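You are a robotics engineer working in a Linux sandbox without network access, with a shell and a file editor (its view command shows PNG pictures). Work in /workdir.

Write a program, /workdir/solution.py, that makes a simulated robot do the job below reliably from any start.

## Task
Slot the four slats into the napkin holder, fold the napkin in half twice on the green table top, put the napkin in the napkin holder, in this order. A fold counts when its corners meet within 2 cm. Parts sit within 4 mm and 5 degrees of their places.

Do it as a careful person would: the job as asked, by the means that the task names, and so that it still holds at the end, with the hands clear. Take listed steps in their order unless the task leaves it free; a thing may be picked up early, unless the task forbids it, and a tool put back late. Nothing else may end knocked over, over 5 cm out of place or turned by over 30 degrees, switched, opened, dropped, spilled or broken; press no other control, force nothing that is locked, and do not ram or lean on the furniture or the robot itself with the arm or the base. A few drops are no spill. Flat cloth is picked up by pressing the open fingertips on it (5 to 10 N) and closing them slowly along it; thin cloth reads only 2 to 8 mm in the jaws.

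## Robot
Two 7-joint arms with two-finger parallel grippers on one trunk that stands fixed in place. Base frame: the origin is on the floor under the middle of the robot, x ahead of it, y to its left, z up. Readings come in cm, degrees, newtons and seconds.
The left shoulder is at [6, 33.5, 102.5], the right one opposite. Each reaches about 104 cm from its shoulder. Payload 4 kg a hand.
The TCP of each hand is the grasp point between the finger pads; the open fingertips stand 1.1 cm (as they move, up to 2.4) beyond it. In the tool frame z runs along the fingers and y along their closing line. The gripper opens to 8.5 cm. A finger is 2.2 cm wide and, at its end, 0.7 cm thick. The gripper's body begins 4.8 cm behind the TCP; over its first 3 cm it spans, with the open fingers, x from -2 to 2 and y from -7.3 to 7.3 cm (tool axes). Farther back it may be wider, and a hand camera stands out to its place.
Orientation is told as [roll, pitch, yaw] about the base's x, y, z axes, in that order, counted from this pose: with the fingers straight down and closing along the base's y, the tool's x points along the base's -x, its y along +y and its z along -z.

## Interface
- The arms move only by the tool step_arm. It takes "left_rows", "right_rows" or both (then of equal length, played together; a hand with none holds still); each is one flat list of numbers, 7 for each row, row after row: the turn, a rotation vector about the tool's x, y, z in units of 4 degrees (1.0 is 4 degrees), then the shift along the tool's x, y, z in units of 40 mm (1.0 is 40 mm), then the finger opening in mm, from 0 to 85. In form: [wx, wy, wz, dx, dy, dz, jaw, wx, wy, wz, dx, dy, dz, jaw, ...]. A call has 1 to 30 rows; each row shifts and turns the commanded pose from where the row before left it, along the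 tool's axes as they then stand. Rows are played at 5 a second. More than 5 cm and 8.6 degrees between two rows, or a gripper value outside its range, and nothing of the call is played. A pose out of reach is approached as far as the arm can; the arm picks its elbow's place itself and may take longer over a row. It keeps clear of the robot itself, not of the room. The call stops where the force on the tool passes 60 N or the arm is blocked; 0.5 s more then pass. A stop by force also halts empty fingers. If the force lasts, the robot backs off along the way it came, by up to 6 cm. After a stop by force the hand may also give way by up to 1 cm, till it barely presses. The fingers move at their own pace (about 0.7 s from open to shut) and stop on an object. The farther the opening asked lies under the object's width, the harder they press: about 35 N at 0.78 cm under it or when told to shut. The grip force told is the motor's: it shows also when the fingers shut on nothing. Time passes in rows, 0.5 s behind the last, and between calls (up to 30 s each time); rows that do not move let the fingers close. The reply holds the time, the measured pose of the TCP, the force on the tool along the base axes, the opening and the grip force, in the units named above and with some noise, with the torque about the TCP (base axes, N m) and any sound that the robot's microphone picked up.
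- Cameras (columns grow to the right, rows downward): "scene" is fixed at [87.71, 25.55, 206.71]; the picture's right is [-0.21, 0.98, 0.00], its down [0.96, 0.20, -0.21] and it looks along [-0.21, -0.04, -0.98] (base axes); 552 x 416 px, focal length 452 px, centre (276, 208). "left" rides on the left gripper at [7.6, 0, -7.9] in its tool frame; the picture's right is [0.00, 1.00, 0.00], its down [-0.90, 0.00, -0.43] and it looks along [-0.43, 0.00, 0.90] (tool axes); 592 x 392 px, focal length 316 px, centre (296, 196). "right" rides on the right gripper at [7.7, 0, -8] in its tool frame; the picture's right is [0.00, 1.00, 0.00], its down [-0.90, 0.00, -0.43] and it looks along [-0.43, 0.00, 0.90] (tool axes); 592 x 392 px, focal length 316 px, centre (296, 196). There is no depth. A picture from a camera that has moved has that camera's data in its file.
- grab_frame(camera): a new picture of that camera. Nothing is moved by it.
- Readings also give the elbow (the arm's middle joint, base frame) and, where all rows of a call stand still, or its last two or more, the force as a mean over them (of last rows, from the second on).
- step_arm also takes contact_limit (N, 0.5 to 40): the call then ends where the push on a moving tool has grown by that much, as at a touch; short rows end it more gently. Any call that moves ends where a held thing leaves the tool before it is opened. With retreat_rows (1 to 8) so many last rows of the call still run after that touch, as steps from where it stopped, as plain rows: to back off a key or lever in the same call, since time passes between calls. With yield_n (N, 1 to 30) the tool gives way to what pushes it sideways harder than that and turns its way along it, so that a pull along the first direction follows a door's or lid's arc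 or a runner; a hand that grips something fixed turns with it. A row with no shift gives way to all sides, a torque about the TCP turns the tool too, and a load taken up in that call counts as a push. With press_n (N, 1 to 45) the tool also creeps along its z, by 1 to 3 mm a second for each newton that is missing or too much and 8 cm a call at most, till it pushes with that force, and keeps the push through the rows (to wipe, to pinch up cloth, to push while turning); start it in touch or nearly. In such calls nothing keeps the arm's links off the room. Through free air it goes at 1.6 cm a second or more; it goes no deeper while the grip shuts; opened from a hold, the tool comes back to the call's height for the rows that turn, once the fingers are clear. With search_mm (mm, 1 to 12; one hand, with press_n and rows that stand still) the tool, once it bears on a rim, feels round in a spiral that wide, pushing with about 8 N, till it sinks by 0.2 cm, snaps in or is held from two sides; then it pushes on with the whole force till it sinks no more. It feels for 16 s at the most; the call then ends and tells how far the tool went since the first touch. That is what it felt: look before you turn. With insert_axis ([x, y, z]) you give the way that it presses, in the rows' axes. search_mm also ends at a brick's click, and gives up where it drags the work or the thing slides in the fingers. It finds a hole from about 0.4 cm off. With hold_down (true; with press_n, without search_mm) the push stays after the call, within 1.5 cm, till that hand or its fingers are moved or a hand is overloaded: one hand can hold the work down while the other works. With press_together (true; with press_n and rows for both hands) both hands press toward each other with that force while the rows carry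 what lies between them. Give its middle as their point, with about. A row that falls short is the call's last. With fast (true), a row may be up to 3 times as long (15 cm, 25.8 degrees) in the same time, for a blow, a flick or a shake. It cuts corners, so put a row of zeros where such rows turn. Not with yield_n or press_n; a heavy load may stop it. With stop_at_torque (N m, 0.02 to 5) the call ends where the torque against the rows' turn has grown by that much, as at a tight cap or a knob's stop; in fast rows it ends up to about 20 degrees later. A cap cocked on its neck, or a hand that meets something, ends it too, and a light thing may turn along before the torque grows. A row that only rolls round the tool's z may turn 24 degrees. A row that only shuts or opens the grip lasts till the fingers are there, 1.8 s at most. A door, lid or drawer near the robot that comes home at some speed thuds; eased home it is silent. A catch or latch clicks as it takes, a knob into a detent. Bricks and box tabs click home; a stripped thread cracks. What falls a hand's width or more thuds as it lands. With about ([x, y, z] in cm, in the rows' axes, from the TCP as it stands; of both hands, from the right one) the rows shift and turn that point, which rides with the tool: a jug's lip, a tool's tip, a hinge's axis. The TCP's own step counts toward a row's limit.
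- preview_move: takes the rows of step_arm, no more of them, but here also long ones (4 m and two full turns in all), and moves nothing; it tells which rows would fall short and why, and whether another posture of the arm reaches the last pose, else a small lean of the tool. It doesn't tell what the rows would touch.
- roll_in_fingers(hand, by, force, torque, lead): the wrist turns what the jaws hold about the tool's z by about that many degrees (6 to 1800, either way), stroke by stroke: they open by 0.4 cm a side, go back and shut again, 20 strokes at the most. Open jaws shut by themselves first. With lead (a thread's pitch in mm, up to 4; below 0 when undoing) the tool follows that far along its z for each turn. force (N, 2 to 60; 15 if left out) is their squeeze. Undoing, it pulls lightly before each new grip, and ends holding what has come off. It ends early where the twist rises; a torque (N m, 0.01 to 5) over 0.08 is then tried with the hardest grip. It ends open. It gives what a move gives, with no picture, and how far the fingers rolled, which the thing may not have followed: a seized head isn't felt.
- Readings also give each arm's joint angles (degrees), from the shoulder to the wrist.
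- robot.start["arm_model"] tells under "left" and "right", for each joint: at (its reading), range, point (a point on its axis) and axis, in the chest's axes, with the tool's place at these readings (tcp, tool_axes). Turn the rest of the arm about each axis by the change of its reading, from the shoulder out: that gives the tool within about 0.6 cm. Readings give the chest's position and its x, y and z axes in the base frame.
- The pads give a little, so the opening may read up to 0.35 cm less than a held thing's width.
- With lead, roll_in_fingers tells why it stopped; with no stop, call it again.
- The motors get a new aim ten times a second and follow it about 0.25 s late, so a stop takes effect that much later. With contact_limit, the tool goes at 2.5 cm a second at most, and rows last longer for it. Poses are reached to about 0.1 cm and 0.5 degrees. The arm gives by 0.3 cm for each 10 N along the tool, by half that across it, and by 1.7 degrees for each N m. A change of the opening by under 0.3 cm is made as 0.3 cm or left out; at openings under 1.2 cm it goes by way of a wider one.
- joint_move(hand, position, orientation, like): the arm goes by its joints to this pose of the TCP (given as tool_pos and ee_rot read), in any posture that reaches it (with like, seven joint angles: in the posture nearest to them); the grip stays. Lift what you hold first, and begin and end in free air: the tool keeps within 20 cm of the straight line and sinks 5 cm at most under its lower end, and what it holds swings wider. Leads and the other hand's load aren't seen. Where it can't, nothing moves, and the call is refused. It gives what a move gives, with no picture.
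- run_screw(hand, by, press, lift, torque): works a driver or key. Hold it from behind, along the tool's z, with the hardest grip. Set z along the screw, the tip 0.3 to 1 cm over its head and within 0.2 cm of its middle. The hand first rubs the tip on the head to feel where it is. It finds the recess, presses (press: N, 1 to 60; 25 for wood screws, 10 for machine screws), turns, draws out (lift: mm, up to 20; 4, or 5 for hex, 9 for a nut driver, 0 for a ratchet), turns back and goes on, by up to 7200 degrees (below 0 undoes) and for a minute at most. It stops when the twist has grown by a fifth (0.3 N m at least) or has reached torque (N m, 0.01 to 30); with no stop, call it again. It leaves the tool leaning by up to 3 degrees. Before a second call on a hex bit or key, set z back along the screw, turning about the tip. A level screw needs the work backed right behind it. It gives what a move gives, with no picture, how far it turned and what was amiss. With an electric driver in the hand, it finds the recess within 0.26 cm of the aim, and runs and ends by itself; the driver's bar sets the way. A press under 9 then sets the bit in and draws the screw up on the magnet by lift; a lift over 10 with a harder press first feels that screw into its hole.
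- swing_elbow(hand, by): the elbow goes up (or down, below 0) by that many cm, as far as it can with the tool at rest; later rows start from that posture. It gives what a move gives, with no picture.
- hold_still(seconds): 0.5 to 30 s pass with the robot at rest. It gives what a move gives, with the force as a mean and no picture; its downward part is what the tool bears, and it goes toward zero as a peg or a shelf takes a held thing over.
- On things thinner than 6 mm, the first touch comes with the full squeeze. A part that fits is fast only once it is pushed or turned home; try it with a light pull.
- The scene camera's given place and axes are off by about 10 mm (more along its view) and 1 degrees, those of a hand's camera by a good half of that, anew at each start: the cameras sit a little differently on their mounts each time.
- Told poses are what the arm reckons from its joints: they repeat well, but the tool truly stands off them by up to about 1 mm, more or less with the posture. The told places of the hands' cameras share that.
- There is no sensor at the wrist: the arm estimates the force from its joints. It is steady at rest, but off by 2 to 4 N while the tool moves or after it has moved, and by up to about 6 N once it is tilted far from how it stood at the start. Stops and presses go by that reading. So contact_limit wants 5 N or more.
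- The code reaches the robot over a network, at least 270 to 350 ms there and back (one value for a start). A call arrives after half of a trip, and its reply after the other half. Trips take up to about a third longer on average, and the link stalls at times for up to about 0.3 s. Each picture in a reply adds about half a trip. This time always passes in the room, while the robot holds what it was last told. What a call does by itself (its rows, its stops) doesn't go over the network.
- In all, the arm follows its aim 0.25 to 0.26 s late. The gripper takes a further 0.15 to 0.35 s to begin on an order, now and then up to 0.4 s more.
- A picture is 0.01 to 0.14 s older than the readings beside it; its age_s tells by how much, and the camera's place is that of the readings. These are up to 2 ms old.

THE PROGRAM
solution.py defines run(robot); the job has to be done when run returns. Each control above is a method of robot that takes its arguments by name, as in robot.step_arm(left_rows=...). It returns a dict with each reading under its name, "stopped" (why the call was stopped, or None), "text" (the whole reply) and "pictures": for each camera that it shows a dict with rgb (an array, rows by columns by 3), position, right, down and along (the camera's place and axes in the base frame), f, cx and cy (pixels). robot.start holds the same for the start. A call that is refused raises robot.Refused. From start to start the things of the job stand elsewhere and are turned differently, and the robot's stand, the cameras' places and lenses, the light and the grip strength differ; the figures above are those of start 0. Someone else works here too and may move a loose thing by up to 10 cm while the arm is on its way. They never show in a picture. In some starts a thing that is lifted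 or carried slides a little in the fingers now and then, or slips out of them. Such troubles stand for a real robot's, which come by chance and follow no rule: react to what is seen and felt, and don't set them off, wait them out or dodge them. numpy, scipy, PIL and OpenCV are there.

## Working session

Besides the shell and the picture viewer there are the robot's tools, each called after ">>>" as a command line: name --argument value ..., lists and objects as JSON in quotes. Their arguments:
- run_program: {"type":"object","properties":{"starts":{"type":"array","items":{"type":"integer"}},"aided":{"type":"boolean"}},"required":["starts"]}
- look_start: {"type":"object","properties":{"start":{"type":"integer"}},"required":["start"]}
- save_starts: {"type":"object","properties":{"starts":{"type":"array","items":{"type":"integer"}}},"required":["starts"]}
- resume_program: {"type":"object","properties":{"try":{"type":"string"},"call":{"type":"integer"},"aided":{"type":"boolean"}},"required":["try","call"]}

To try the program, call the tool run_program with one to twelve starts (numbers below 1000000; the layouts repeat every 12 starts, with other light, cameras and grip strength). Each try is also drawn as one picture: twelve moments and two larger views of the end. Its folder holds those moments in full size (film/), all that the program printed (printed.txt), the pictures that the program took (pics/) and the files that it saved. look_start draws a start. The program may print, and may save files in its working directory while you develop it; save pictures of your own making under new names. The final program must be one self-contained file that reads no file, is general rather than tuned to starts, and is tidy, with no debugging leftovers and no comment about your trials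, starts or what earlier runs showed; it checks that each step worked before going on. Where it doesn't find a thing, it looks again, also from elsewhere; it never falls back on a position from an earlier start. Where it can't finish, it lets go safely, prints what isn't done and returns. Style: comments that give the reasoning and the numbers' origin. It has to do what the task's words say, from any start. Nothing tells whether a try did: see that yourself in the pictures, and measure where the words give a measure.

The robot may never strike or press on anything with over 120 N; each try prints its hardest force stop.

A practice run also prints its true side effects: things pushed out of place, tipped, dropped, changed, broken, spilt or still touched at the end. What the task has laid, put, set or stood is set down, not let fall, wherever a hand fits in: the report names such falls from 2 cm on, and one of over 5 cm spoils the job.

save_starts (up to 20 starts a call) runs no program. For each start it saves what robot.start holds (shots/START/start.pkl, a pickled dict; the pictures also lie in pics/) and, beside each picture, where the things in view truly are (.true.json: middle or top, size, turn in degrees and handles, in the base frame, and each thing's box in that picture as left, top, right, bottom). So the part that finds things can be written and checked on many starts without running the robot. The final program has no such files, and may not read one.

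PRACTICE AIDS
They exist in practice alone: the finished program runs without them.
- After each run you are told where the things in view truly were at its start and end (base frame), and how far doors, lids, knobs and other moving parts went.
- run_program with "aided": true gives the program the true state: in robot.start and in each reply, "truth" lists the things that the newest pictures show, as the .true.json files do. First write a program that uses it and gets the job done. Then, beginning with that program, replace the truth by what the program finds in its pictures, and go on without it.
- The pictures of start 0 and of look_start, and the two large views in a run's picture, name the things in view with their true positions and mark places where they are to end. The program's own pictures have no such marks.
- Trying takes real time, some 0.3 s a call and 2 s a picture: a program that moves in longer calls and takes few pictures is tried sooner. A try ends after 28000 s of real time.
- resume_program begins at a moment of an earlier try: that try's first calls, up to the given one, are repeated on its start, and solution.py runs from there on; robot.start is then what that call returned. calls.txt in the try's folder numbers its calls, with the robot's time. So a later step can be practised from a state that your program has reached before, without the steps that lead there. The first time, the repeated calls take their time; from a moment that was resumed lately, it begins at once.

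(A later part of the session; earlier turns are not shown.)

```bash
cd /workdir; cat src/d_slats.py
```

```text
# ---------------------------------------------------------------- slats

class Grip:
    """The tool's pose in the frame of a slat."""

    def __init__(self, place, axes):
        self.place, self.axes = np.array(place, float), axes

    @classmethod
    def by_faces(cls, tilt, higher=0.0, along=None):
        """From the top edge, the fingers leaning along the slat. They go as deep as the links behind the pads, which
        flare 3.2 cm from the tips, allow between slats. The usual place along the slat leaves its far end 0.7 cm inside
        the picture, whose border is 6.4 degrees ahead of the fingers; near 32 degrees that is the slat's middle."""
        c, s = math.cos(math.radians(tilt)), math.sin(math.radians(tilt))
        height = 2.42 * c + 1.1 * s - (3.2 * c - 0.25 * s) + higher
        axes = join_axes(0, tilt)
        camera = axes @ CAMERA_PLACE
        sight = camera[0] + (camera[2] + height) * math.tan(math.radians(tilt + 5))
        return cls([max(-4.0, 9.65 + 0.7 - sight) if along is None else along, 0.0, 2.0 + height], axes)

    @classmethod
    def by_edges(cls, tilt, along):
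        """For a slat that lies on its face, with the fingertips 0.2 cm above the underside so as not to catch what it
        lies on."""
        axes = turn_by([-90, 0, 0]) @ join_axes(0, tilt)
        lowest = axes @ [-1.1 * (tilt > 0), 0, tip_reach(4.0)]
        return cls(np.array([along, -0.45 + 0.2, 0.0]) - lowest * [0.5, 1, 0], axes)

    @classmethod
    def between(cls, tool, slat):
        return cls(slat.local(tool[0]), slat.axes.T @ tool[1])

    def tool(self, slat, *opening):
        return (slat.world(self.place), slat.axes @ self.axes, *opening)

    def slat(self, tool):
        axes = tool[1] @ self.axes.T
        return Slat(tool[0] - axes @ self.place, axes)


class Hold(NamedTuple):
    """A way to take a slat. The slat's axes are named as the grip needs them."""
    hand: str
    grip: Grip
    slat: Slat
    opening: float = 2.0  # to come in with
    others: tuple = ()  # the things round it

    @property
    def by_edges(self):
        return self.opening > 4

    @property
    def thickness(self):
        return 4.0 if self.by_edges else 0.9

    @property
    def back(self):
        """The direction that the hand comes from."""
        return self.slat.axes[:, 1 if self.by_edges else 2]


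def clearance(points, things):
    return min(thing.distance(points).min() for thing in things)


def raised(slat, by, direction=UP):
    return Slat(slat.place + direction * by, slat.axes)


class Slatting:
    """Brings the slats into the holder, one at a time, each time starting from what is seen."""
    TILTS = sorted(range(8, 54, 2), key=lambda tilt: abs(tilt - 31))
    # The height of a carried slat over the table. If it slides till it hangs by the pads' corners, one end sinks by
    # 4.5 cm; it then still clears the seated slats.
    CARRY = 10.0

    def __init__(self, bench):
        self.bench, self.arms = bench, bench.arms
        self.grips = {}  # how each hand last took a slat
        self.misses = []  # places of the tool for grips that came to nothing, since a slat was last moved
        self.mishaps = 0

    def run(self):
        bench, hand, reason = self.bench, None, "the slats do not stay in the holder"
        for _ in range(30):
            try:
                view = bench.inspect_holder(hand)
                if bench.seated and not self.within_reach(bench.holder, 0.8):
                    hand = self.fetch_holder()
                elif len(bench.seated) < 4:
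                    hand = self.next_slat(view)
                else:
                    return
            except Mishap as mishap:
                hand, reason, self.mishaps = None, mishap, self.mishaps + 1
                self.let_go()
                if self.mishaps > 15:
                    break
        raise GiveUp(reason)

    # -- finding

    def loose_spots(self, views):
        """Places with red that is not a seated slat, those nearest the holder first, as they may be in the way;
        those on the rim last, where dark wood can look red. Seen edge-on from afar, a slat shows 4 square cm of it."""
        bench = self.bench
        cells, seated = bench.table_cells(2.0, 1.0), [bench.holder.slot(k) for k in bench.seated]
        red = np.any([view.shows(view.without_specks(view.red, bench.level) & ~grow(view.cover(seated), 3), cells)
                      for view in views], axis=0)
        spots = [rectangle(cells[patch & red])[0] for patch in patches(grow(red, 5), 1) if (patch & red).sum() > 15]
        return sorted(spots, key=lambda spot: (bench.inside_rim(spot) < 2, apart(spot, bench.holder.place)))

    def racks(self, views):
        """What is wooden on the table besides the holder, as plain blocks. They are 0.5 cm lower than the rack's teeth,
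        so that a slat lying on those stays in the fingers' reach."""
        bench = self.bench
        cells = bench.table_cells(0.4, -2.0)
        wood = np.any([view.shows(view.without_specks(view.wood, bench.level), cells) for view in views], axis=0)
        wood &= np.all([view.shows(view.wood | view.red | view.dark, cells) for view in views], axis=0)
        wood &= bench.holder.distance(cells) > 4
        blocks = [rectangle(cells[patch & wood]) for patch in patches(grow(wood, 6), 1) if (patch & wood).sum() > 100]
        return [Thing(middle, turn_z(turn), [([0, 0, 0], [*sides / 2 + 0.3, 0.9])]) for middle, sides, turn in blocks]

    def next_slat(self, holder_view):
        bench = self.bench
        overviews = itertools.chain([[holder_view, bench.look("scene")]], ([view] for view in bench.sweep()))
        for attempt, overview in enumerate(overviews):
            for spot in self.loose_spots(overview):
                hand = bench.nearer_hand(spot)
                # From above and from either side; from other sides if what was seen before may have misled.
                ahead = azimuth_of(spot - self.arms.shoulder[hand]) + (0, 25, -25)[(attempt + self.mishaps) % 3]
                slants = [unit(ahead + turn)[:2] * lean for turn, lean in ((65, 38), (-65, 38), (0, 0))]
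                views = [bench.look_at(hand, spot, 31, slant) for slant in slants]
                slats = find_slats(views, spot, bench.level, [bench.holder.slot(k) for k in bench.seated])
                if slats:
                    return self.handle(slats, [bench.holder] + self.racks(views))
        raise Mishap("a slat is missing")

    # -- planning

    def reaches(self, hand, grip, slat, back=UP, spare=0.8):
        return all(self.arms.margin(hand, *grip.tool(raised(slat, by, back))) > spare for by in (0, 6.5))

    def room(self, hold):
        """How near the open hand comes to the slat or to anything round it on its way in; none if it would touch the
        table, or if the slat could not then be lifted."""
        place, axes = hold.grip.tool(hold.slat)
        points = place + gripper_points(hold.opening) @ axes.T
        if points[:, 2].min() < self.bench.level + 0.12 or any(
                clearance(hold.slat.world(Slat.body) + UP * by, hold.others) < -0.35 for by in (1, 2)):
            return 0.0
        way_in = np.vstack([points + hold.back * by for by in (0, 1.5, 3, 5)])
        return min(clearance(way_in, hold.others), (hold.opening - hold.thickness) / 2)

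    def feasible(self, holds):
        """Those in reach and with room, but none near where the same slat has twice been missed."""
        def misses(hold):
            return sum((np.abs(hold.slat.local(place) - hold.grip.place) < [4.5, 1.5, 1.5]).all() for place in self.misses)

        return [hold for hold in holds if hold.back[2] > 0.7 and self.reaches(hold.hand, hold.grip, hold.slat, hold.back)
                and misses(hold) < 2 and self.room(hold) > 0.12]

    def roomiest(self, holds):
        """The first of those that have the 0.5 cm to spare by which a slat in a heap may be misjudged, else the best."""
        return max(self.feasible(holds), key=lambda hold: min(self.room(hold), 0.5), default=None)

    @staticmethod
    def face_holds(jobs, grips):
        return [Hold(hand, grip, slat.flipped(way, 1), 2.0, others)
                for (slat, others), grip, hand, way in itertools.product(jobs, grips, HANDS, (1, -1))]

    @staticmethod
    def edge_holds(jobs, places):
        choices = itertools.product(jobs, (0, 10, 20, 30, 40), (5.6, 4.7), places, (1, -1), HANDS)
        return [Hold(hand, Grip.by_edges(tilt, along), slat.flipped(way, way * np.sign(slat.axes[2, 1])), opening, others)
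                for (slat, others), tilt, opening, along, way, hand in choices if abs(slat.axes[2, 1]) > 0.5]

    def seats(self, hand, grip, slot, spare=0.8):
        """Whether the hand reaches the slot, also with the slat pitched as it goes in."""
        return (self.reaches(hand, grip, slot, UP, spare)
                and self.reaches(hand, grip, raised(slot.moved([0, 0, 0, 0, -7, 0]), 3), 0 * UP, spare))

    def slots_for(self, hand, grip):
        """The empty sides, each with its direction, in which this hand can seat a slat held that way."""
        bench = self.bench
        return [(k, way) for k in range(4) for way in (1, -1)
                if k not in bench.seated and self.seats(hand, grip, bench.holder.slot(k).flipped(way, 1))]

    def within_reach(self, holder, spare):
        """Whether each empty side can be filled, and the hands need not lean onto the slats to lay the napkin in,
        which they would from 86 cm on."""
        ways = list(itertools.product(HANDS, map(Grip.by_faces, self.TILTS[::3]), (1, -1)))
        return max(apart(holder.place, shoulder) for shoulder in self.arms.shoulder.values()) < 87 - spare and all(
            any(self.seats(hand, grip, holder.slot(k).flipped(way, 1), spare) for hand, grip, way in ways)
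            for k in range(4) if k not in self.bench.seated)

    def free_places(self):
        """Upright poses that leave room for the hand, far enough inside the rim for a slat to topple. Bare table comes
        first, as a slat may wrinkle the napkin, and then nearness to the holder. None runs along the napkin's edge."""
        bench = self.bench
        taken, middles = bench.taken_places()[::3], bench.table_cells(2.0, -6.0, 2.5).reshape(-1, 3)
        slats = [Slat(middle, turn_z(turn)) for middle in middles for turn in range(10, 180, 20)
                 if max(apart(middle, shoulder) for shoulder in self.arms.shoulder.values()) < 95]
        slats = [slat for slat in slats if bench.inside_rim(slat.world(CUBE * Slat.boxes[0, 1])).min() > 5
                 and slat.distance(taken).min() > 5.5]
        slats.sort(key=lambda slat: ((slat.distance(bench.cloth) < 1).any(), apart(slat.place, bench.holder.place)))
        return [slat.flipped(way, 1) for slat in slats for way in (1, -1)]

    def relay_places(self):
        """The free places from which a hand can take a slat on to an empty side, with some reach to spare."""
        takers = [(hand, grip) for grip in map(Grip.by_faces, self.TILTS[::3]) for hand in HANDS
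                  if self.slots_for(hand, grip)]
        return [place for place in self.free_places() if any(
            self.reaches(hand, grip, place.flipped(way, 1), UP, 1.6) for hand, grip in takers for way in (1, -1))]

    def handle(self, slats, obstacles):
        """Takes one of the slats a step on: into a side, to where the other hand reaches it, back on its edge, or out
        of a heap. Returns the hand that is left over the holder, if any."""
        bench = self.bench
        slats = [s.flipped(1, 1 if s.axes[2, 2] > 0 else -1) for s in slats]
        # Whatever lies on top goes first; of a row, the one that is nearest the robot.
        slats.sort(key=lambda s: (-round(s.place[2] - bench.level - 2.6), s.place[0]))
        jobs = [(s, obstacles + [o for o in slats if o is not s]) for s in slats]
        grips = [Grip.by_faces(tilt) for tilt in self.TILTS]
        holds = self.feasible(self.face_holds(jobs, grips))
        beyond_reach = [slat for slat in slats if self.in_rack(slat) and not any(
            self.reaches(*hold[:3]) for hold in self.face_holds([(slat, ())], grips))]
        for hold in holds:
            # If the last slat in the rack is out of reach, the first one draws the rack nearer while it still can.
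            if beyond_reach and self.in_rack(hold.slat):
                inward = unit(azimuth_of(self.arms.shoulder[hold.hand] - hold.slat.place))
                return self.drag(hold, [raised(hold.slat, 2.2, inward)])
            sides = self.slots_for(hold.hand, hold.grip)
            if sides:
                self.seat(hold.hand, self.take(hold), *sides[0])
                return hold.hand
        places = self.relay_places()
        for hold, place in itertools.product(holds, places):
            if self.reaches(hold.hand, hold.grip, place):
                return self.stand(hold.hand, self.take(hold), place)
        # Held near the end that the fingers lean towards, a slat leaves its middle to the other hand.
        hold = self.roomiest(self.edge_holds(jobs, (5.5, 8.2)))
        if hold:
            return self.turn_up(hold, places)
        # Any other grip serves to lay it where the usual ones work: by the near end of a flat slat that is far off, or
        # by the free end or the top 0.9 cm of one that another leans on.
        grips = [Grip.by_faces(tilt, higher, along)
                 for higher, tilt, along in itertools.product((1.0, 2.3), (0, 15, 30), (0, 4, -4, 8.2, -8.2))]
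        hold = self.roomiest(self.edge_holds(jobs, (0, -5.5, -8.2)) + self.face_holds(jobs, grips))
        if hold:
            self.take(hold)
            return self.set_down(hold.hand, self.free_places() if hold.by_edges else places + self.free_places())
        for slat, others in jobs:
            if not self.in_rack(slat):
                return self.shift(slat, others)
        self.misses.clear()
        raise Mishap("a slat in the rack cannot be taken")

    def in_rack(self, slat):
        """The rack's floor is 0.5 cm high."""
        return slat.axes[2, 2] > 0.98 and 0.25 < slat.place[2] - 2.0 - self.bench.level < 0.8

    # -- doing

    def close_on(self, hold, freedom):
        """Comes over the slat, measures it once more from there, and grips it. Returns the grip as it came out."""
        bench, arms = self.bench, self.arms
        hand, grip, slat, opening, others = hold
        self.misses.append(grip.tool(slat)[0])
        bench.go({hand: [grip.tool(raised(slat, 6.5, hold.back), 6.5)]})
        view = bench.look(hand)
        hidden = view.cover(thing for thing in others if isinstance(thing, Slat))
        slat = fit(slat, [view], freedom, (10, 6, 4, 3, 2), hidden={view: hidden})
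        if slat.support[0] < 0.3 or filled_share(slat, [view]) < 0.78:
            raise Mishap("the slat is no longer where it was")
        bench.go({hand: [grip.tool(raised(slat, by, hold.back), opening) for by in (6.0, 4.0, 3.7, 3.7)]})
        if not arms.move(hand, grip.tool(slat, opening), step=0.8, contact_limit=9):
            raise Mishap("the fingers met something")
        arms.grip([hand], hold.thickness + 0.4, 0, 0)
        if not -0.45 < arms.width(hand) - hold.thickness < 0.3:
            arms.grip([hand], *[arms.width(hand) + 1.2] * 2)
            raise Mishap("the slat is not alone in the fingers, or not at all")
        self.misses.clear()
        # The pads centre the slat and turn it square to themselves; along them it stays as it lay.
        found = Grip.between(arms.pose(hand), slat)
        closing = np.abs(grip.axes[:, 1]).round()
        turn = Rotation.from_matrix(found.axes @ grip.axes.T).as_rotvec(degrees=True)
        self.grips[hand] = Grip(found.place * (1 - closing), turn_by(turn * closing) @ grip.axes)
        return self.grips[hand]

    def take(self, hold):
        bench, hand = self.bench, hold.hand
        bench.rest(OTHER[hand])
        if self.arms.pose(hand)[0][2] < bench.level + 13:
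            bench.rise([hand], 6)
        grip = self.close_on(hold, [0.4, 0.2, 0.15, 1, 1, 1])
        bench.rise([hand], max(3.5, bench.level + self.CARRY - hold.slat.lowest()))
        self.check_held(hand)
        return grip

    def check_held(self, hand):
        if self.arms.width(hand) < 0.45:
            raise Mishap("the slat slipped out")

    def carry(self, hand, grip, goal):
        """Over everything on the table, and bowed away from its near edge, beyond which a slat could not be saved."""
        bench, arms = self.bench, self.arms
        start, end, way = arms.pose(hand), grip.tool(goal), []
        count = int(max(apart(start[0], end[0]) / 3.6, abs(arms.angles(hand, *start) - arms.angles(hand, *end)).sum() / 7)) + 2
        for share in np.linspace(0, 1, count + 1)[1:]:
            place, axes = arms.between(hand, start, end, share)
            bow = min(1.0, 4 * share, 4 - 4 * share) * max(0.0, 14 - bench.inside_rim(place))
            place = place + bench.table.axes[:, 0] * bow * min(1.0, apart(start[0], end[0]) / 30)
            place = place + UP * max(0.0, bench.level + self.CARRY - grip.slat((place, axes)).lowest()) * (share < 1)
            inward = unit(azimuth_of(arms.shoulder[hand] - place))
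            way.append((place + inward * max(0.0, arms.posture(hand, place, axes)[0] - 72.6), axes))
        whole = arms.follow({hand: way}, 4.6)
        self.check_held(hand)
        if not whole:
            raise Mishap("the slat could not be carried there")

    def seat(self, hand, grip, side, way):
        """The slots taper by 2 mm on each side, but lengthwise there is 1 mm of play and no lead-in. So the near end
        goes in first, 3 mm short of its post; it is slid up to the post, which puts the far end right, and the far end
        is then lowered."""
        bench, arms = self.bench, self.arms
        self.carry(hand, grip, raised(bench.holder.slot(side).flipped(way, 1), bench.level + self.CARRY - bench.holder.place[2]))
        view = bench.look(hand)
        self.check_held(hand)
        expected = grip.slat(view.tool())
        held = fit(expected, [view], [0.4, 0.1, 0.3, 0, 1, 0.3], (14, 9, 5, 3, 2))
        # A slat that sinks or turns in the fingers stays on the line of sight. Only its thickness in the picture tells
        # of that, to about 0.8 cm.
        slid = fit(held, [view], [2, 0.1, 2, 0, 15, 0.5], (5, 4, 3, 3, 2))
        runs_on = view.shows(view.red, held.world([10.0, 0, 2.0]))  # past its far end and out of the picture
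        if (runs_on or held.support[0] < 0.25 or apart(held.place, expected.place) > 1
                or slid.lowest() < expected.lowest() - 1.3):
            self.grips[hand] = Grip.between(view.tool(), slid)
            raise Mishap("the slat has slid in the fingers")
        hidden = grow(view.cover([held]) | view.dark, 1)
        if not still_there(bench.holder, view, hidden):
            raise Mishap("the holder is no longer where it was")
        holder = fit(bench.holder, [view], [0.12, 0.12, 0, 0, 0, 0.15], (4, 3, 2), hidden={view: hidden})
        seen, slot = Grip.between(view.tool(), held), holder.slot(side).flipped(way, 1)

        def pose(short, height, pitch):
            """The near lower corner so far from the slot's end and above its floor."""
            axes = slot.axes @ turn_by([0, -pitch, 0])
            corner = slot.world([short - Holder.SLOT_END, 0, height - 2.0])
            return seen.tool(Slat(corner + axes @ [9.65, 0, 2.0], axes))

        bench.go({hand: [pose(0.4, 5.0, 7), pose(0.4, 4.0, 7)]}, 1.5)
        # The end's face leans over the post by 1.1 cm x tan(pitch); 1 mm more makes sure of the touch.
        way_in = [pose(0.4, 2.1, 7)] * 2 + [pose(0.02 * pitch - 0.1, 2.1, pitch) for pitch in (7, 7, 5.5, 4, 2.5, 1, 0)]
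        arms.move(hand, *way_in, pose(0.0, -0.5, 0), step=0.45, contact_limit=9)
        self.check_held(hand)
        if arms.pose(hand)[0][2] - pose(0, 0, 0)[0][2] > 1.0:
            raise Mishap("the slat does not go in")
        self.release(hand)

    def release(self, hand):
        self.arms.grip([hand], *(self.arms.width(hand) + more for more in (0.6, 1.5, 1.5)))
        self.bench.rise([hand], 4)
        self.bench.rise([hand], 6, 6.0)

    def stand(self, hand, grip, place):
        self.carry(hand, grip, raised(place, self.CARRY))
        self.arms.move(hand, grip.tool(raised(place, 2.2)), step=2.0)
        # A push levels a slat that has turned in the fingers.
        self.arms.move(hand, grip.tool(raised(place, -0.4)), step=0.45, contact_limit=8)
        self.release(hand)

    def fetch_holder(self):
        """Takes the holder by a seated slat and slides it within reach, by as little of the 5 cm and 30 degrees that
        count as out of place as will do."""
        bench, holder = self.bench, self.bench.holder
        inward = [holder.axes.T @ unit(azimuth_of(shoulder - holder.place)) for shoulder in self.arms.shoulder.values()]
        changes = [np.r_[way * shift, 0, 0, turn] for way in inward for shift in range(14) for turn in range(-24, 25, 4)]
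        for change in sorted(changes, key=lambda c: (np.linalg.norm(c[:3]) / 5) ** 4 + (c[5] / 30) ** 4):
            if not self.within_reach(holder.moved(change), 1.6):
                continue
            for tilt, hand, k, way in itertools.product(self.TILTS, HANDS, bench.seated, (1, -1)):
                grip = Grip.by_faces(tilt)
                slats = [holder.moved(change * share).slot(k).flipped(way, 1) for share in np.linspace(0, 1, 9)]
                if self.reaches(hand, grip, slats[0]) and self.reaches(hand, grip, slats[-1]):
                    self.drag(Hold(hand, grip, slats[0]), slats[1:])
                    bench.holder = holder.moved(change)
                    return hand
        raise GiveUp("the holder stands out of reach")

    def drag(self, hold, way):
        """Takes a slat through these poses, and with it what it stands in."""
        self.bench.rest(OTHER[hold.hand])
        grip = self.close_on(hold, [0.1, 0.1, 0.05, 0, 0, 0.5])
        self.arms.move(hold.hand, *map(grip.tool, way), step=0.5, contact_limit=20)
        self.release(hold.hand)

    def turn_up(self, hold, places):
        """A slat that lies on its face is lifted by its edges and rolled by 45 degrees; the other hand, leaning 45
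        degrees the other way, takes it by its faces."""
        bench, arms, hand, taker = self.bench, self.arms, hold.hand, OTHER[hold.hand]
        grips = sorted((Grip.by_faces(t) for t in self.TILTS if t > 22), key=lambda g: not self.slots_for(taker, g))
        # Both arms reach best midway between the shoulders; 12 cm up, the leaning hands clear a filled holder.
        middle = (arms.shoulder["left"] + arms.shoulder["right"]) / 2
        meetings = sorted(bench.table_cells(12.0, -15.0, 3.0).reshape(-1, 3), key=lambda p: apart(p, middle + [62, 12, 0]))
        for second, meeting, turn in itertools.product(grips, meetings[:40], (0, 15, -15)):
            offered = Slat(meeting, turn_z(turn) @ turn_by([90 - 45 * SIDE[hand], 0, 0]))
            taken = offered.flipped(1, SIDE[hand])
            if (self.reaches(hand, hold.grip, offered, offered.axes[:, 1], 2.5)
                    and self.reaches(taker, second, taken, 2 * taken.axes[:, 2], 2.5)):
                break
        else:
            raise GiveUp("there is no room to turn a slat upright")
        grip = self.take(hold)
        self.carry(hand, grip, offered)
        taken = grip.slat(arms.pose(hand)).flipped(1, SIDE[hand])
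        bench.go({taker: [second.tool(raised(taken, 13, taken.axes[:, 2]), 6.5)]})
        self.check_held(hand)
        second = self.close_on(Hold(taker, second, taken, 2.6), [0.5, 0.5, 0.1, 1, 0.5, 5])
        place, axes = arms.pose(hand)
        arms.grip([hand], 4.8, 5.8, 5.8)
        bench.go({hand: [(place + offered.axes[:, 1] * by, axes) for by in (2.5, 6.5)]}, 2.0)
        bench.rest(hand)
        sides = self.slots_for(taker, second)
        if sides:
            self.seat(taker, second, *sides[0])
            return taker
        return self.set_down(taker, places)

    def shift(self, slat, others):
        """Where no grip fits or reaches, a fingertip pressed on the slat draws it towards where one does."""
        bench, arms = self.bench, self.arms
        hand = bench.nearer_hand(slat.place)

        def gain(shift):
            """A grip, room for a finger all round, and nearness to the arm; its middle stays 5 cm inside the rim."""
            moved = raised(slat, 1, shift)
            return (2 * bool(self.feasible(self.edge_holds([(moved, others)], (8.2, -8.2))))
                    + min(2.0, clearance(moved.world(Slat.body), others))
                    - 0.2 * apart(moved.place, arms.shoulder[hand]) + min(0.0, bench.inside_rim(moved.place) - 5))

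        shift = max((unit(azimuth) * by for by in (2, 4) for azimuth in range(0, 360, 30)), key=gain)
        top = slat.place + UP * min(Slat.boxes[0, 1] / np.maximum(np.abs(slat.axes[2]), 1e-6))
        outward = azimuth_of(top - arms.shoulder[hand])
        for tilt in range(0, 50, 5):
            axes = join_axes(outward, *unit(outward)[:2] * tilt)
            place = top - axes[:, 2] * tip_reach(0) + UP * 1.1 * abs(axes[2, 0])
            if min(arms.margin(hand, place + p, axes) for p in (shift, 8 * UP)) > 1:
                break
        bench.rest(OTHER[hand])
        bench.go({hand: [(place + 8 * UP, axes, 0), (place + 1.5 * UP, axes, 0)]})
        arms.move(hand, (place - 0.8 * UP, axes), step=0.45, contact_limit=6)
        arms.move(hand, (arms.pose(hand)[0] + shift, axes), step=0.5, press_n=5)
        self.misses.clear()
        bench.rise([hand], 10)

    def let_go(self):
        """After a mishap: the hands come up, and a slat still held is set down on clear table."""
        bench, arms = self.bench, self.arms
        for hand in HANDS:
            height = arms.pose(hand)[0][2] - bench.level
            if height < 11:
                bench.rise([hand], 12 - height, 0 if arms.holds(hand) else max(arms.jaw[hand], 1.6))
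        for hand in sorted(HANDS, key=arms.holds):
            for _ in range(3):
                try:
                    if arms.holds(hand):
                        self.set_down(hand, self.free_places())
                    bench.rest(hand)
                    break
                except Mishap:
                    bench.rise([hand], bench.level + 24 - arms.pose(hand)[0][2])
                    arms.reset_posture(hand)
            if arms.holds(hand):
                raise GiveUp("a slat cannot be set down")

    def set_down(self, hand, places):
        """Sets the slat down as it is held, on the first of the places that needs no wide turn. A flat one has to lie
        within 70 cm of a shoulder, where an upright hand can take it again."""
        grip = self.grips[hand]
        if self.arms.width(hand) > 3:
            places = [Slat(p.place - 1.55 * UP, p.axes @ turn_by([90, 0, 0])) for p in places
                      if min(apart(p.place, shoulder) for shoulder in self.arms.shoulder.values()) < 70]
        now = grip.slat(self.arms.pose(hand)).axes[:, 0]
        for place in sorted(places, key=lambda p: p.axes[:, 0] @ now < 0.4):
            if self.reaches(hand, grip, place):
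                return self.stand(hand, grip, place)
        raise Mishap("there is no room to set a slat down")
```

```bash
cd /workdir; cat src/e_napkin.py
```

```text
# ---------------------------------------------------------------- napkin

def key(x=0.0, y=0.0, z=0.0, lean=0.0, turn=0.0, opening=0.0):
    """A state of the hands at the napkin, or a change of one: a place in the rim's frame, the fingers' lean away from
    the robot, a turn about the vertical, and the opening."""
    return np.array([x, y, z, lean, turn, opening], float)


INWARD = np.array([key(y=-SIDE[hand]) for hand in HANDS])  # each hand 1 cm towards the other


def path(keys, pitch):
    """One key for each row, from the first (left out) through the others, at `pitch` cm or 5 x `pitch` degrees a row."""
    counts = [math.ceil(np.linalg.norm((b - a) * key(1, 1, 1, 0.2, 0.2), axis=-1).max() / pitch)
              for a, b in zip(keys, keys[1:])]
    return [k for a, b, count in zip(keys, keys[1:], counts) for k in np.linspace(a, b, count + 1)[1:]]


def arc(start, end, bulge, count):
    """Keys on a parabola whose middle stands off the straight line by `bulge`."""
    return [start + (end - start) * t + bulge * 4 * t * (1 - t) for t in np.linspace(0, 1, count + 1)[1:]]


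class Hem:
    """How the two hands hold an edge of the napkin that overhangs the table's rim.

    A pinch from above leaves a pleat and a loose corner, and may miss the lower layers. At the rim one finger gets
    under the edge, and the pads take all layers flat by their faces, a known way from the corners.
    The fingers lean 33 degrees away from the robot, as far as the elbows allow there. A hand's lean to the side only
    turns its pads in their own plane: it keeps the left wrist bent and clear of the right hand's camera, and it gives
    the right hand more reach."""
    LEAN = 33
    BITE = key(0.3, 0, 0.5, LEAN)  # where the fingertips meet: the lower one just clears the rim on its way there

    def __init__(self, napkin, side_leans, insets):
        self.y = napkin.corners[:2, 1].mean()
        self.bite = self.BITE + key(y=self.y)
        self.across = dict(zip(HANDS, napkin.corners[:2, 1] - self.y))
        self.flaps = np.array([key(self.BITE[0] - x) for x in napkin.corners[:2, 0]])  # the cloth behind the fingertips
        self.flap = self.flaps[:, 0].mean()
        self.hanging = napkin.sides[0] - 0.8 - self.flap  # and before them; bulges and blur add 0.8 cm to an outline
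        self.side_leans, self.insets = dict(zip(HANDS, side_leans)), dict(zip(HANDS, insets))

    def fingertips(self, hand, state):
        """The place and axes of this hand's fingertips when the key is that of the middle between both hands."""
        frame = turn_z(state[4]) @ turn_by([0, -state[3], 0])
        slant = abs(math.sin(math.radians(self.side_leans[hand])))
        # The pads, 1.1 cm to either side, keep off the very corner, which droops most and would be doubled over.
        across = self.across[hand] - SIDE[hand] * (self.insets[hand] + self.flap * slant)
        return (state[:3] + frame @ [0, across, 1.1 * slant],
                frame @ turn_by([self.side_leans[hand], 0, 0]) @ join_axes(90))

    def way_in(self):
        """Keys of the lower fingertips: down before the overhang, under it, and up to the bite as the jaws shut."""
        *before, under = (key(x, 0, z, opening=8) for x, z in ((-5, 3), (-4, -2.8), (-1.2, -2.8)))
        return [self.bite + k for k in [*before, *np.linspace(under, key(), 13)]]

    def ready(self):
        """Above the way in, the hands 4 cm further apart each, to spare their cameras while they turn into place."""
        return self.bite + key(-7.5, 0, 7.5, opening=8) - 4 * INWARD


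class Folding:
    """Folds the napkin twice and lays it in the holder, each step starting from what is seen.
    Places are in the rim's frame: x into the table, y to the left, z up from the table top."""

    def __init__(self, bench):
        self.bench, self.arms = bench, bench.arms
        # The table's outline in the scene picture takes in about 1 cm of its side; the first survey corrects the rest.
        self.rim = Rim(bench.table.world([1 - bench.table.boxes[0, 1, 0], 0, 0]), bench.table.axes)
        self.napkin = None  # its outline at the last survey
        self.obstacles = None  # the y of all else that stands on the table
        self.hem = None  # while the hands are at an edge
        self.side = None  # of the open napkin's outline
        self.folds = 0
        self.open_end = 0.0  # after the second fold, the direction of the side opposite its crease

    def run(self):
        for _ in range(7):
            try:
                spot = self.search()
                for _ in range(12):
                    if apart(self.rim.world(spot), self.bench.holder.place) > 12:
                        spot = self.next_step(self.survey(spot))
                    elif self.lies_inside():
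                        return
                raise GiveUp("the napkin does not do as it should")
            except Mishap as mishap:
                reason = mishap
                self.let_go()
        raise GiveUp(reason)

    def next_step(self, napkin):
        """Does what the outline calls for, and returns where that leaves the napkin."""
        if not self.folds:
            self.side = napkin.sides.max()
        halved = napkin.sides < 0.75 * self.side
        self.folds, self.obstacles = int(halved.sum()), self.find_obstacles()
        # The edge to be taken next has to face the robot: a short end of the strip, the open end of the packet.
        turn = -90 - napkin.turn if halved[0] else -napkin.turn
        if self.folds == 2:
            self.open_end = napkin.turn + 90 * round((self.open_end - napkin.turn) / 90)
            turn = wrap(225 - self.open_end) - 45
        if abs(turn) > 20 or napkin.corners[:, 0].min() < -0.8:
            return self.arrange(turn)
        # Layers that miss each other widen the outline; a corner that is turned over or a heap hollows it.
        if np.abs(napkin.sides - np.where(halved, self.side / 2 + 0.4, self.side)).max() > 2.5 or napkin.fullness < 0.78:
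            raise Mishap("the napkin does not lie flat and square")
        return (self.fold, self.fold_over, self.put_away)[self.folds]()

    # -- finding

    def search(self):
        """Roughly where the napkin is."""
        for view in self.bench.sweep():
            points = cloth_points(view, self.rim)
            if points is not None:
                return rectangle(points)[0]
        raise Mishap("the napkin is not to be seen")

    def survey(self, spot):
        """Measures the napkin from 48 cm, which takes it in whole. The camera stays 7 cm inside the rim, where the arm
        reaches that high, and aims 7 cm to the right, so that the fingers cover none of the cloth."""
        for _ in range(3):
            slant = self.rim.axes[:2, 0] * math.degrees(math.atan2(spot[0] - 7, 46))
            view = self.bench.look_at("left", self.rim.world(spot - [0, 7, 0]), 48, slant, 90)
            if self.rim.support is None or self.rim.support[0] < 0.5:
                self.rim = fit(self.rim, [view], [2, 0, 0, 0, 0, 2], (20, 10, 5, 3, 2))
            points = cloth_points(view, self.rim)
            if points is None:
                break
            self.napkin = Outline(points)
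            if apart(self.napkin.middle, spot) < 6:
                return self.napkin
            spot = self.napkin.middle
        raise Mishap("the napkin is not where it was")

    def check_unmoved(self):
        """Bare table shows within the outline if the napkin was moved while the hands were on their way."""
        napkin, scene = self.napkin, self.bench.look("scene")
        inner = napkin.corners + 2.2 * np.array([unit(napkin.turn + a) for a in (-45, 45, 135, -135)])
        ring = np.linspace(inner, np.roll(inner, 1, axis=0), 25).reshape(-1, 3)
        if scene.shows(grow(scene.green, -1), self.rim.world(ring)).mean() > 0.08:
            raise Mishap("the napkin has been moved")

    def find_obstacles(self):
        taken = self.rim.local(self.bench.taken_places())
        return taken[taken[:, 0] < 45, 1]  # the napkin never lies further back once it is worked on

    def lane(self, room, wish):
        """The y with that much free table to either side, or as much as there is, nearest the wish (base frame)."""
        return max(self.napkin.middle[1] + np.arange(-14, 14.1, 0.25),
                   key=lambda y: min(np.abs(self.obstacles - y).min(), room) - 0.01 * abs(self.rim.place[1] + y - wish))

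    def find_corners(self, hover, expected, outward):
        """With the held edge hovering short of the corners on the table, each hand's camera sees its own one. Returns
        for each hand the key that would put its held corner over that one, which should be near the key `expected`."""
        errors = {}
        for up in (0, 2.5):
            if up:
                self.carry([hover + key(z=up)], step=1.3)
            for hand in HANDS:
                place = expected[:3] + [0, self.hem.across[hand], 0]
                corner = cloth_corner(self.bench.look(hand), self.rim, place, np.array([outward, SIDE[hand]]))
                if corner is not None:
                    errors[hand] = key(*corner - place)
            if len(errors) == 2:
                break
        if not errors:
            raise Mishap("the napkin's lower corners are not to be seen")
        return expected + [errors.get(hand, errors.get(OTHER[hand])) for hand in HANDS]

    # -- moving

    def tips(self, hand, point, axes, opening):
        """The pose that has the fingertips at this point. Near the end of its reach the hand leans outward about
        them, which brings the wrist back."""
        tip, axes = self.rim.world(point), self.rim.axes @ axes
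        tilt = np.cross(unit(azimuth_of(tip - self.arms.shoulder[hand])), UP)
        for extra in range(40):
            leaning = turn_by(tilt * extra) @ axes
            place = tip - leaning[:, 2] * tip_reach(opening)
            if self.arms.posture(hand, place, leaning)[0] < 72:
                break
        return place, leaning, opening

    def slide(self, hand, *keys):
        """Presses the open fingertips on the cloth and takes it along through the keys. The pads grip it better than
        the table does, and 8.5 cm apart they turn it too. 6 N is enough, and leaves no dent."""
        bench, arms = self.bench, self.arms

        def poses(states, up):
            return [self.tips(hand, state[:3] + UP * up, join_axes(state[4]), 8.5) for state in states]

        bench.rest(OTHER[hand])
        bench.go({hand: poses([keys[0] + key(z=z) for z in (8, 3)], 0)})
        bench.go({hand: poses(keys[:1], 0.5)}, 1.0)
        self.check_unmoved()
        arms.grip([hand], *[8.5] * 6, press_n=6)
        depth = arms.pose(hand)[0][2] - poses(keys[:1], 0)[0][0][2]
        arms.move(hand, *poses([*path(keys, 0.8), keys[-1]], depth), press_n=6)
        bench.go({hand: poses([keys[-1] + key(z=z) for z in (1.5, 4, 9)], 0)})

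    def pose(self, hand, state, still=0):
        """With `still`, the key tells the place of the far (1) or near (-1) fingertip instead of the middle of both."""
        point, axes = self.hem.fingertips(hand, state)
        return self.tips(hand, point - still * axes[:, 1] * state[5] / 2, axes, state[5])

    def carry(self, keys, still=0, step=4.0):
        """Takes both hands through the keys, each one key for both or a pair."""
        self.bench.go({hand: [self.pose(hand, np.broadcast_to(pair, (2, 6))[i], still) for pair in keys]
                       for i, hand in enumerate(HANDS)}, step)
        if not np.any(keys[-1][..., 5]) and not self.holds_hem():
            raise Mishap("the napkin is not in the fingers")

    def holds_hem(self):
        """Even one layer keeps the shut jaws 0.2 cm apart."""
        return all(self.arms.jaw[hand] == 0 and self.arms.width(hand) > 0.08 for hand in HANDS)

    def release(self, state, still, steps):
        """Opens to 1.6 cm, waits for the fingers, and draws them off in steps of (opening, ahead, up)."""
        ahead, steps = unit(np.mean(state[..., 4])), [(1.6, 0, 0)] * 4 + steps
        self.carry([state + key(*ahead * x + UP * z, opening=opening) for opening, x, z in steps], still)
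        self.hem = None

    # -- the steps

    def arrange(self, turn):
        """Turns the napkin about its middle, just far enough inside the rim for its corners to swing past. It ends
        where both arms reach it well: the strip, which the right hand has to follow furthest, more to the right."""
        napkin = self.napkin
        radius = np.hypot(*napkin.sides) / 2
        heading = napkin.turn + 90 * (turn < 45)
        start = key(*napkin.middle, turn=heading)
        # The cloth twists a little under the fingers and stays 2.5 % behind.
        turned = key(radius + 0.5, self.lane(radius + 1.5, 26), 0, turn=heading + 1.025 * turn)
        keys = [start, turned]
        if self.folds == 1:
            keys.append(turned + key(y=self.lane(napkin.sides.min() / 2 + 2, 20.5) - turned[1]))
        self.slide("left", *keys)
        self.open_end += turn
        return keys[-1][:3]

    def to_rim(self, lane, overhang):
        """Draws the napkin by its near edge, so that it is pulled and stays flat, till that edge overhangs the rim."""
        for _ in range(3):
            left, right = self.napkin.corners[:2]
            edge, turn = (left + right) / 2, azimuth_of(left - right) - 90
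            # More than 2 cm aside would wrinkle it.
            goal = np.array([-overhang, edge[1] + np.clip(lane - edge[1], -2, 2), 0])
            self.slide("left", key(*edge + unit(turn) * 5, turn=turn), key(*goal + [5, 0, 0]))
            napkin = self.survey(self.napkin.middle + goal - edge)
            napkin.corners[:2, 0] -= 0.3  # the overhang droops by 20 degrees and looks that much shorter than it is
            misses = napkin.corners[:2, 0] + overhang
            if abs(misses.mean()) < 0.65 and np.ptp(misses) < 1.3:
                return
        raise Mishap("the napkin does not come to the table's edge")

    def scoop(self, side_leans, insets):
        hem = self.hem = Hem(self.napkin, side_leans, insets)
        self.carry([hem.ready()], -1)
        self.check_unmoved()
        self.carry(hem.way_in()[:3], -1, 2.5)
        self.carry(hem.way_in()[3:] + [hem.bite] * 3, -1)
        return hem

    def fold(self):
        """The first fold. The open napkin is longer than the right arm reaches, so it is lifted till it hangs free,
        which also smooths it, and is laid out from near the rim: half of it away from the robot, and the rest back."""
        lane = self.lane(20, 20)
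        self.to_rim(lane, 1.9)
        hem = self.scoop((-15, 0), (1.7, 1.7))
        landing, half = 7.5, (hem.hanging + hem.flap) / 2  # the hands need 7.5 cm of table to draw back over
        # The cloth hangs 1 cm before the fingertips, and they go on by 2.5 cm till it lands.
        hung = key(landing - 3.5, lane, hem.hanging + 2, hem.LEAN)
        # It is laid 1.5 cm past its middle, so that the way back rolls the crease into place instead of dragging it.
        laid = key(landing + half + 1.8, lane, hem.hanging - half - 1.5, hem.LEAN)
        hover = key(landing + hem.flap + 4, lane, 4.5, hem.LEAN)
        self.carry(path([hem.bite, key(3, hem.y, 18, hem.LEAN), hung], 2.0))
        self.arms.settle(1.0)  # till it has stopped swinging
        self.carry(path([hung, laid], 1.3))
        self.carry(arc(laid, hover, key(-0.7, 0, 0.7), 10))
        # The pads hold the flap slanting and the cloth stretched: laid flat and let go, its corners come 0.6 cm nearer,
        # 0.2 cm to the left and 0.2 cm further out.
        corners = self.find_corners(hover, key(landing, lane), -1)
        goal = corners + hem.flaps + key(0.6, -0.2, 0.8, hem.LEAN) + 0.2 * INWARD
        self.carry(path([hover, goal + key(z=1.2), goal], 0.9))
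        # The lower finger stays put while the upper one opens, and is then drawn out from under the flap.
        self.release(goal, -1, [(2.6, -1, 0), (3.6, -2, 0.1), (4.6, -3, 0.2), (5, -4, 0.3), (5, -6, 1.3), (5, -5, 9)])
        return np.array([landing + half / 2, lane, 0])

    def fold_over(self):
        """The second fold. The strip's two layers would part if it hung free, so its far half stays on the table. The
        near end is lifted till it has drawn the far end within reach, and is then turned over onto it."""
        self.to_rim(self.lane(self.napkin.sides[1] / 2 + 2, 20.5), 2.2)
        hem = self.scoop((-25, 10), (1.7, 1.7))
        far = 16.5  # half the strip's length: the crease comes to lie at the rim
        # Up at the rim, then on a quarter circle round the crease. The fingers come upright, as the cloth then runs
        # straight out of them.
        rising = [hem.bite, key(-1, hem.y, 3, hem.LEAN), key(-1.5, hem.y, hem.hanging - far + 4.5, 20)]
        over = [key(far - back, hem.y, up, lean)
                for back, up, lean in ((17, 14, 12), (14.5, 13, 6), (12, 11.7, 3), (9, 9.7, 0), (6.3, 7, 0))]
        self.carry(path(rising + over, 1.2))
        # The fingertips stop short by the flap, which falls forward when they open, and 0.9 cm up, on four layers.
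        goal = self.find_corners(over[-1], key(far, hem.y), 1) - hem.flaps + key(-0.2, 0.4, 0.9)
        self.carry(path([over[-1], goal + key(-1.1, 0, 2.7), goal], 0.8))
        self.open_end = 0.0
        # The near finger stays put behind the flap, so that no layer can fall back, while the far one makes way.
        self.release(goal, -1, [(2.6, 0, 0), (3.6, 0, 0.1), (4.4, 0, 0.2), (4.4, 0, 0.2), (4.4, 0.5, 0.6), (4.4, 1, 1.1),
                                (4.4, 1, 2.2), (4.4, -2, 7.2)])
        return np.array([far / 2, hem.y, 0])

    def put_away(self):
        """The packet is taken by its open end, where the pads hold all four layers, so that nothing can swing open.
        Its crease is set down near the holder's far side, and it is laid down towards the robot."""
        bench = self.bench
        Slatting(bench).run()  # measures the holder afresh, and sees that all slats are still seated
        self.to_rim(self.napkin.middle[1], 2.6)
        # The left pad keeps 3 cm from the first fold's crease, which is stiff enough to prop the jaws open.
        hem = self.scoop((-20, 7), (3.0, 1.7))
        middle, half = self.rim.local(bench.holder.place), (hem.hanging + hem.flap) / 2

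        def way_down(turn):
            """The packet passes 2.5 cm over the slats, and at 10 degrees of lean the hands fit between them. They draw
            back about 1.5 cm further than the cloth is long: slack would gather in the lowest layer and push it out."""
            return [key(*middle + unit(turn) * x + UP * z, 10, turn) for x, z in (
                (half, hem.hanging + 6.5), (half + 0.6, hem.hanging + 0.5), (hem.flap - half - 0.2, 1.4))]

        def ease(turn):
            """How well the arms reach that way, and how upright the fingers stay."""
            poses = [(hand, *self.pose(hand, state)) for hand in HANDS for state in way_down(turn)]
            return min(min(self.arms.margin(*pose), 0.5) - pose[2][2, 2] for pose in poses)

        # The far side is one of the two that lie ahead.
        side = (azimuth_of(bench.holder.axes[:, 0]) - azimuth_of(self.rim.axes[:, 0])) % 90
        turn = max((turn for turn in (side, side - 90) if abs(turn) < 58), key=ease)
        lifted, (over, landed, down) = key(6, hem.y, hem.hanging + 7.5, hem.LEAN), way_down(turn)
        self.carry(path([hem.bite, lifted, over], 1.8))
        self.arms.settle(1.0)
        if not any(still_there(bench.holder, view, grow(view.cloth | view.dark, 2)) for view in map(bench.look, HANDS)):
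            raise Mishap("the holder is no longer where it was")
        self.carry(path([over, landed], 1.2) + arc(landed, down, key(*(UP - unit(turn)) * 0.8), 18))
        self.release(down, 0, [(2.6, 0.4, 0.3), (3.6, 0.3, 0.7), (3.6, 0.3, 1), (3.6, 0.2, 1.4), (4.2, 0.1, 2.2),
                               (5, -0.1, 3.3), (6, -0.3, 4.5), (6, -1, 8.5), (6, -2, 14)])
        return middle

    def lies_inside(self):
        """Whether the packet lies between the slats. If it rides on one, it is slid towards the middle."""
        bench = self.bench
        points = cloth_points(bench.inspect_holder(), self.rim, 1.5)
        if points is None:
            raise Mishap("the napkin is not in the holder")
        self.napkin = Outline(points)
        if self.napkin.sides.max() > 0.75 * self.side:
            raise GiveUp("the napkin has come unfolded")
        if np.abs(bench.holder.local(self.rim.world(points))[:, :2]).max() < Holder.SLOT_LINE:
            return True
        middles = self.napkin.middle, self.rim.local(bench.holder.place)
        self.slide(bench.nearer_hand(bench.holder.place), *(key(x, y, 1.5) for x, y, _ in middles))
        return False

    def let_go(self):
        """After a mishap. Cloth that both hands still hold is lifted till it hangs free and laid out flat again, with
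        the held edge back at the rim; there the hands go out the way they came in."""
        bench, hem = self.bench, self.hem
        try:
            if hem and self.holds_hem():
                hung = key(hem.hanging, hem.y, hem.hanging + 2, hem.LEAN)
                bench.rise(HANDS, 8)
                self.carry([hung], step=1.8)
                self.arms.settle(1.0)
                self.carry(path([hung, hem.bite], 1.3))
            if hem and all(self.rim.local(self.arms.pose(hand)[0])[0] < 1.5 for hand in HANDS):
                shut = not any(self.arms.jaw.values())
                self.carry((hem.way_in()[::-1] if shut else []) + [hem.ready()], -1, 2.5)
        except Mishap:
            pass
        self.hem = None
        bench.let_go()
```

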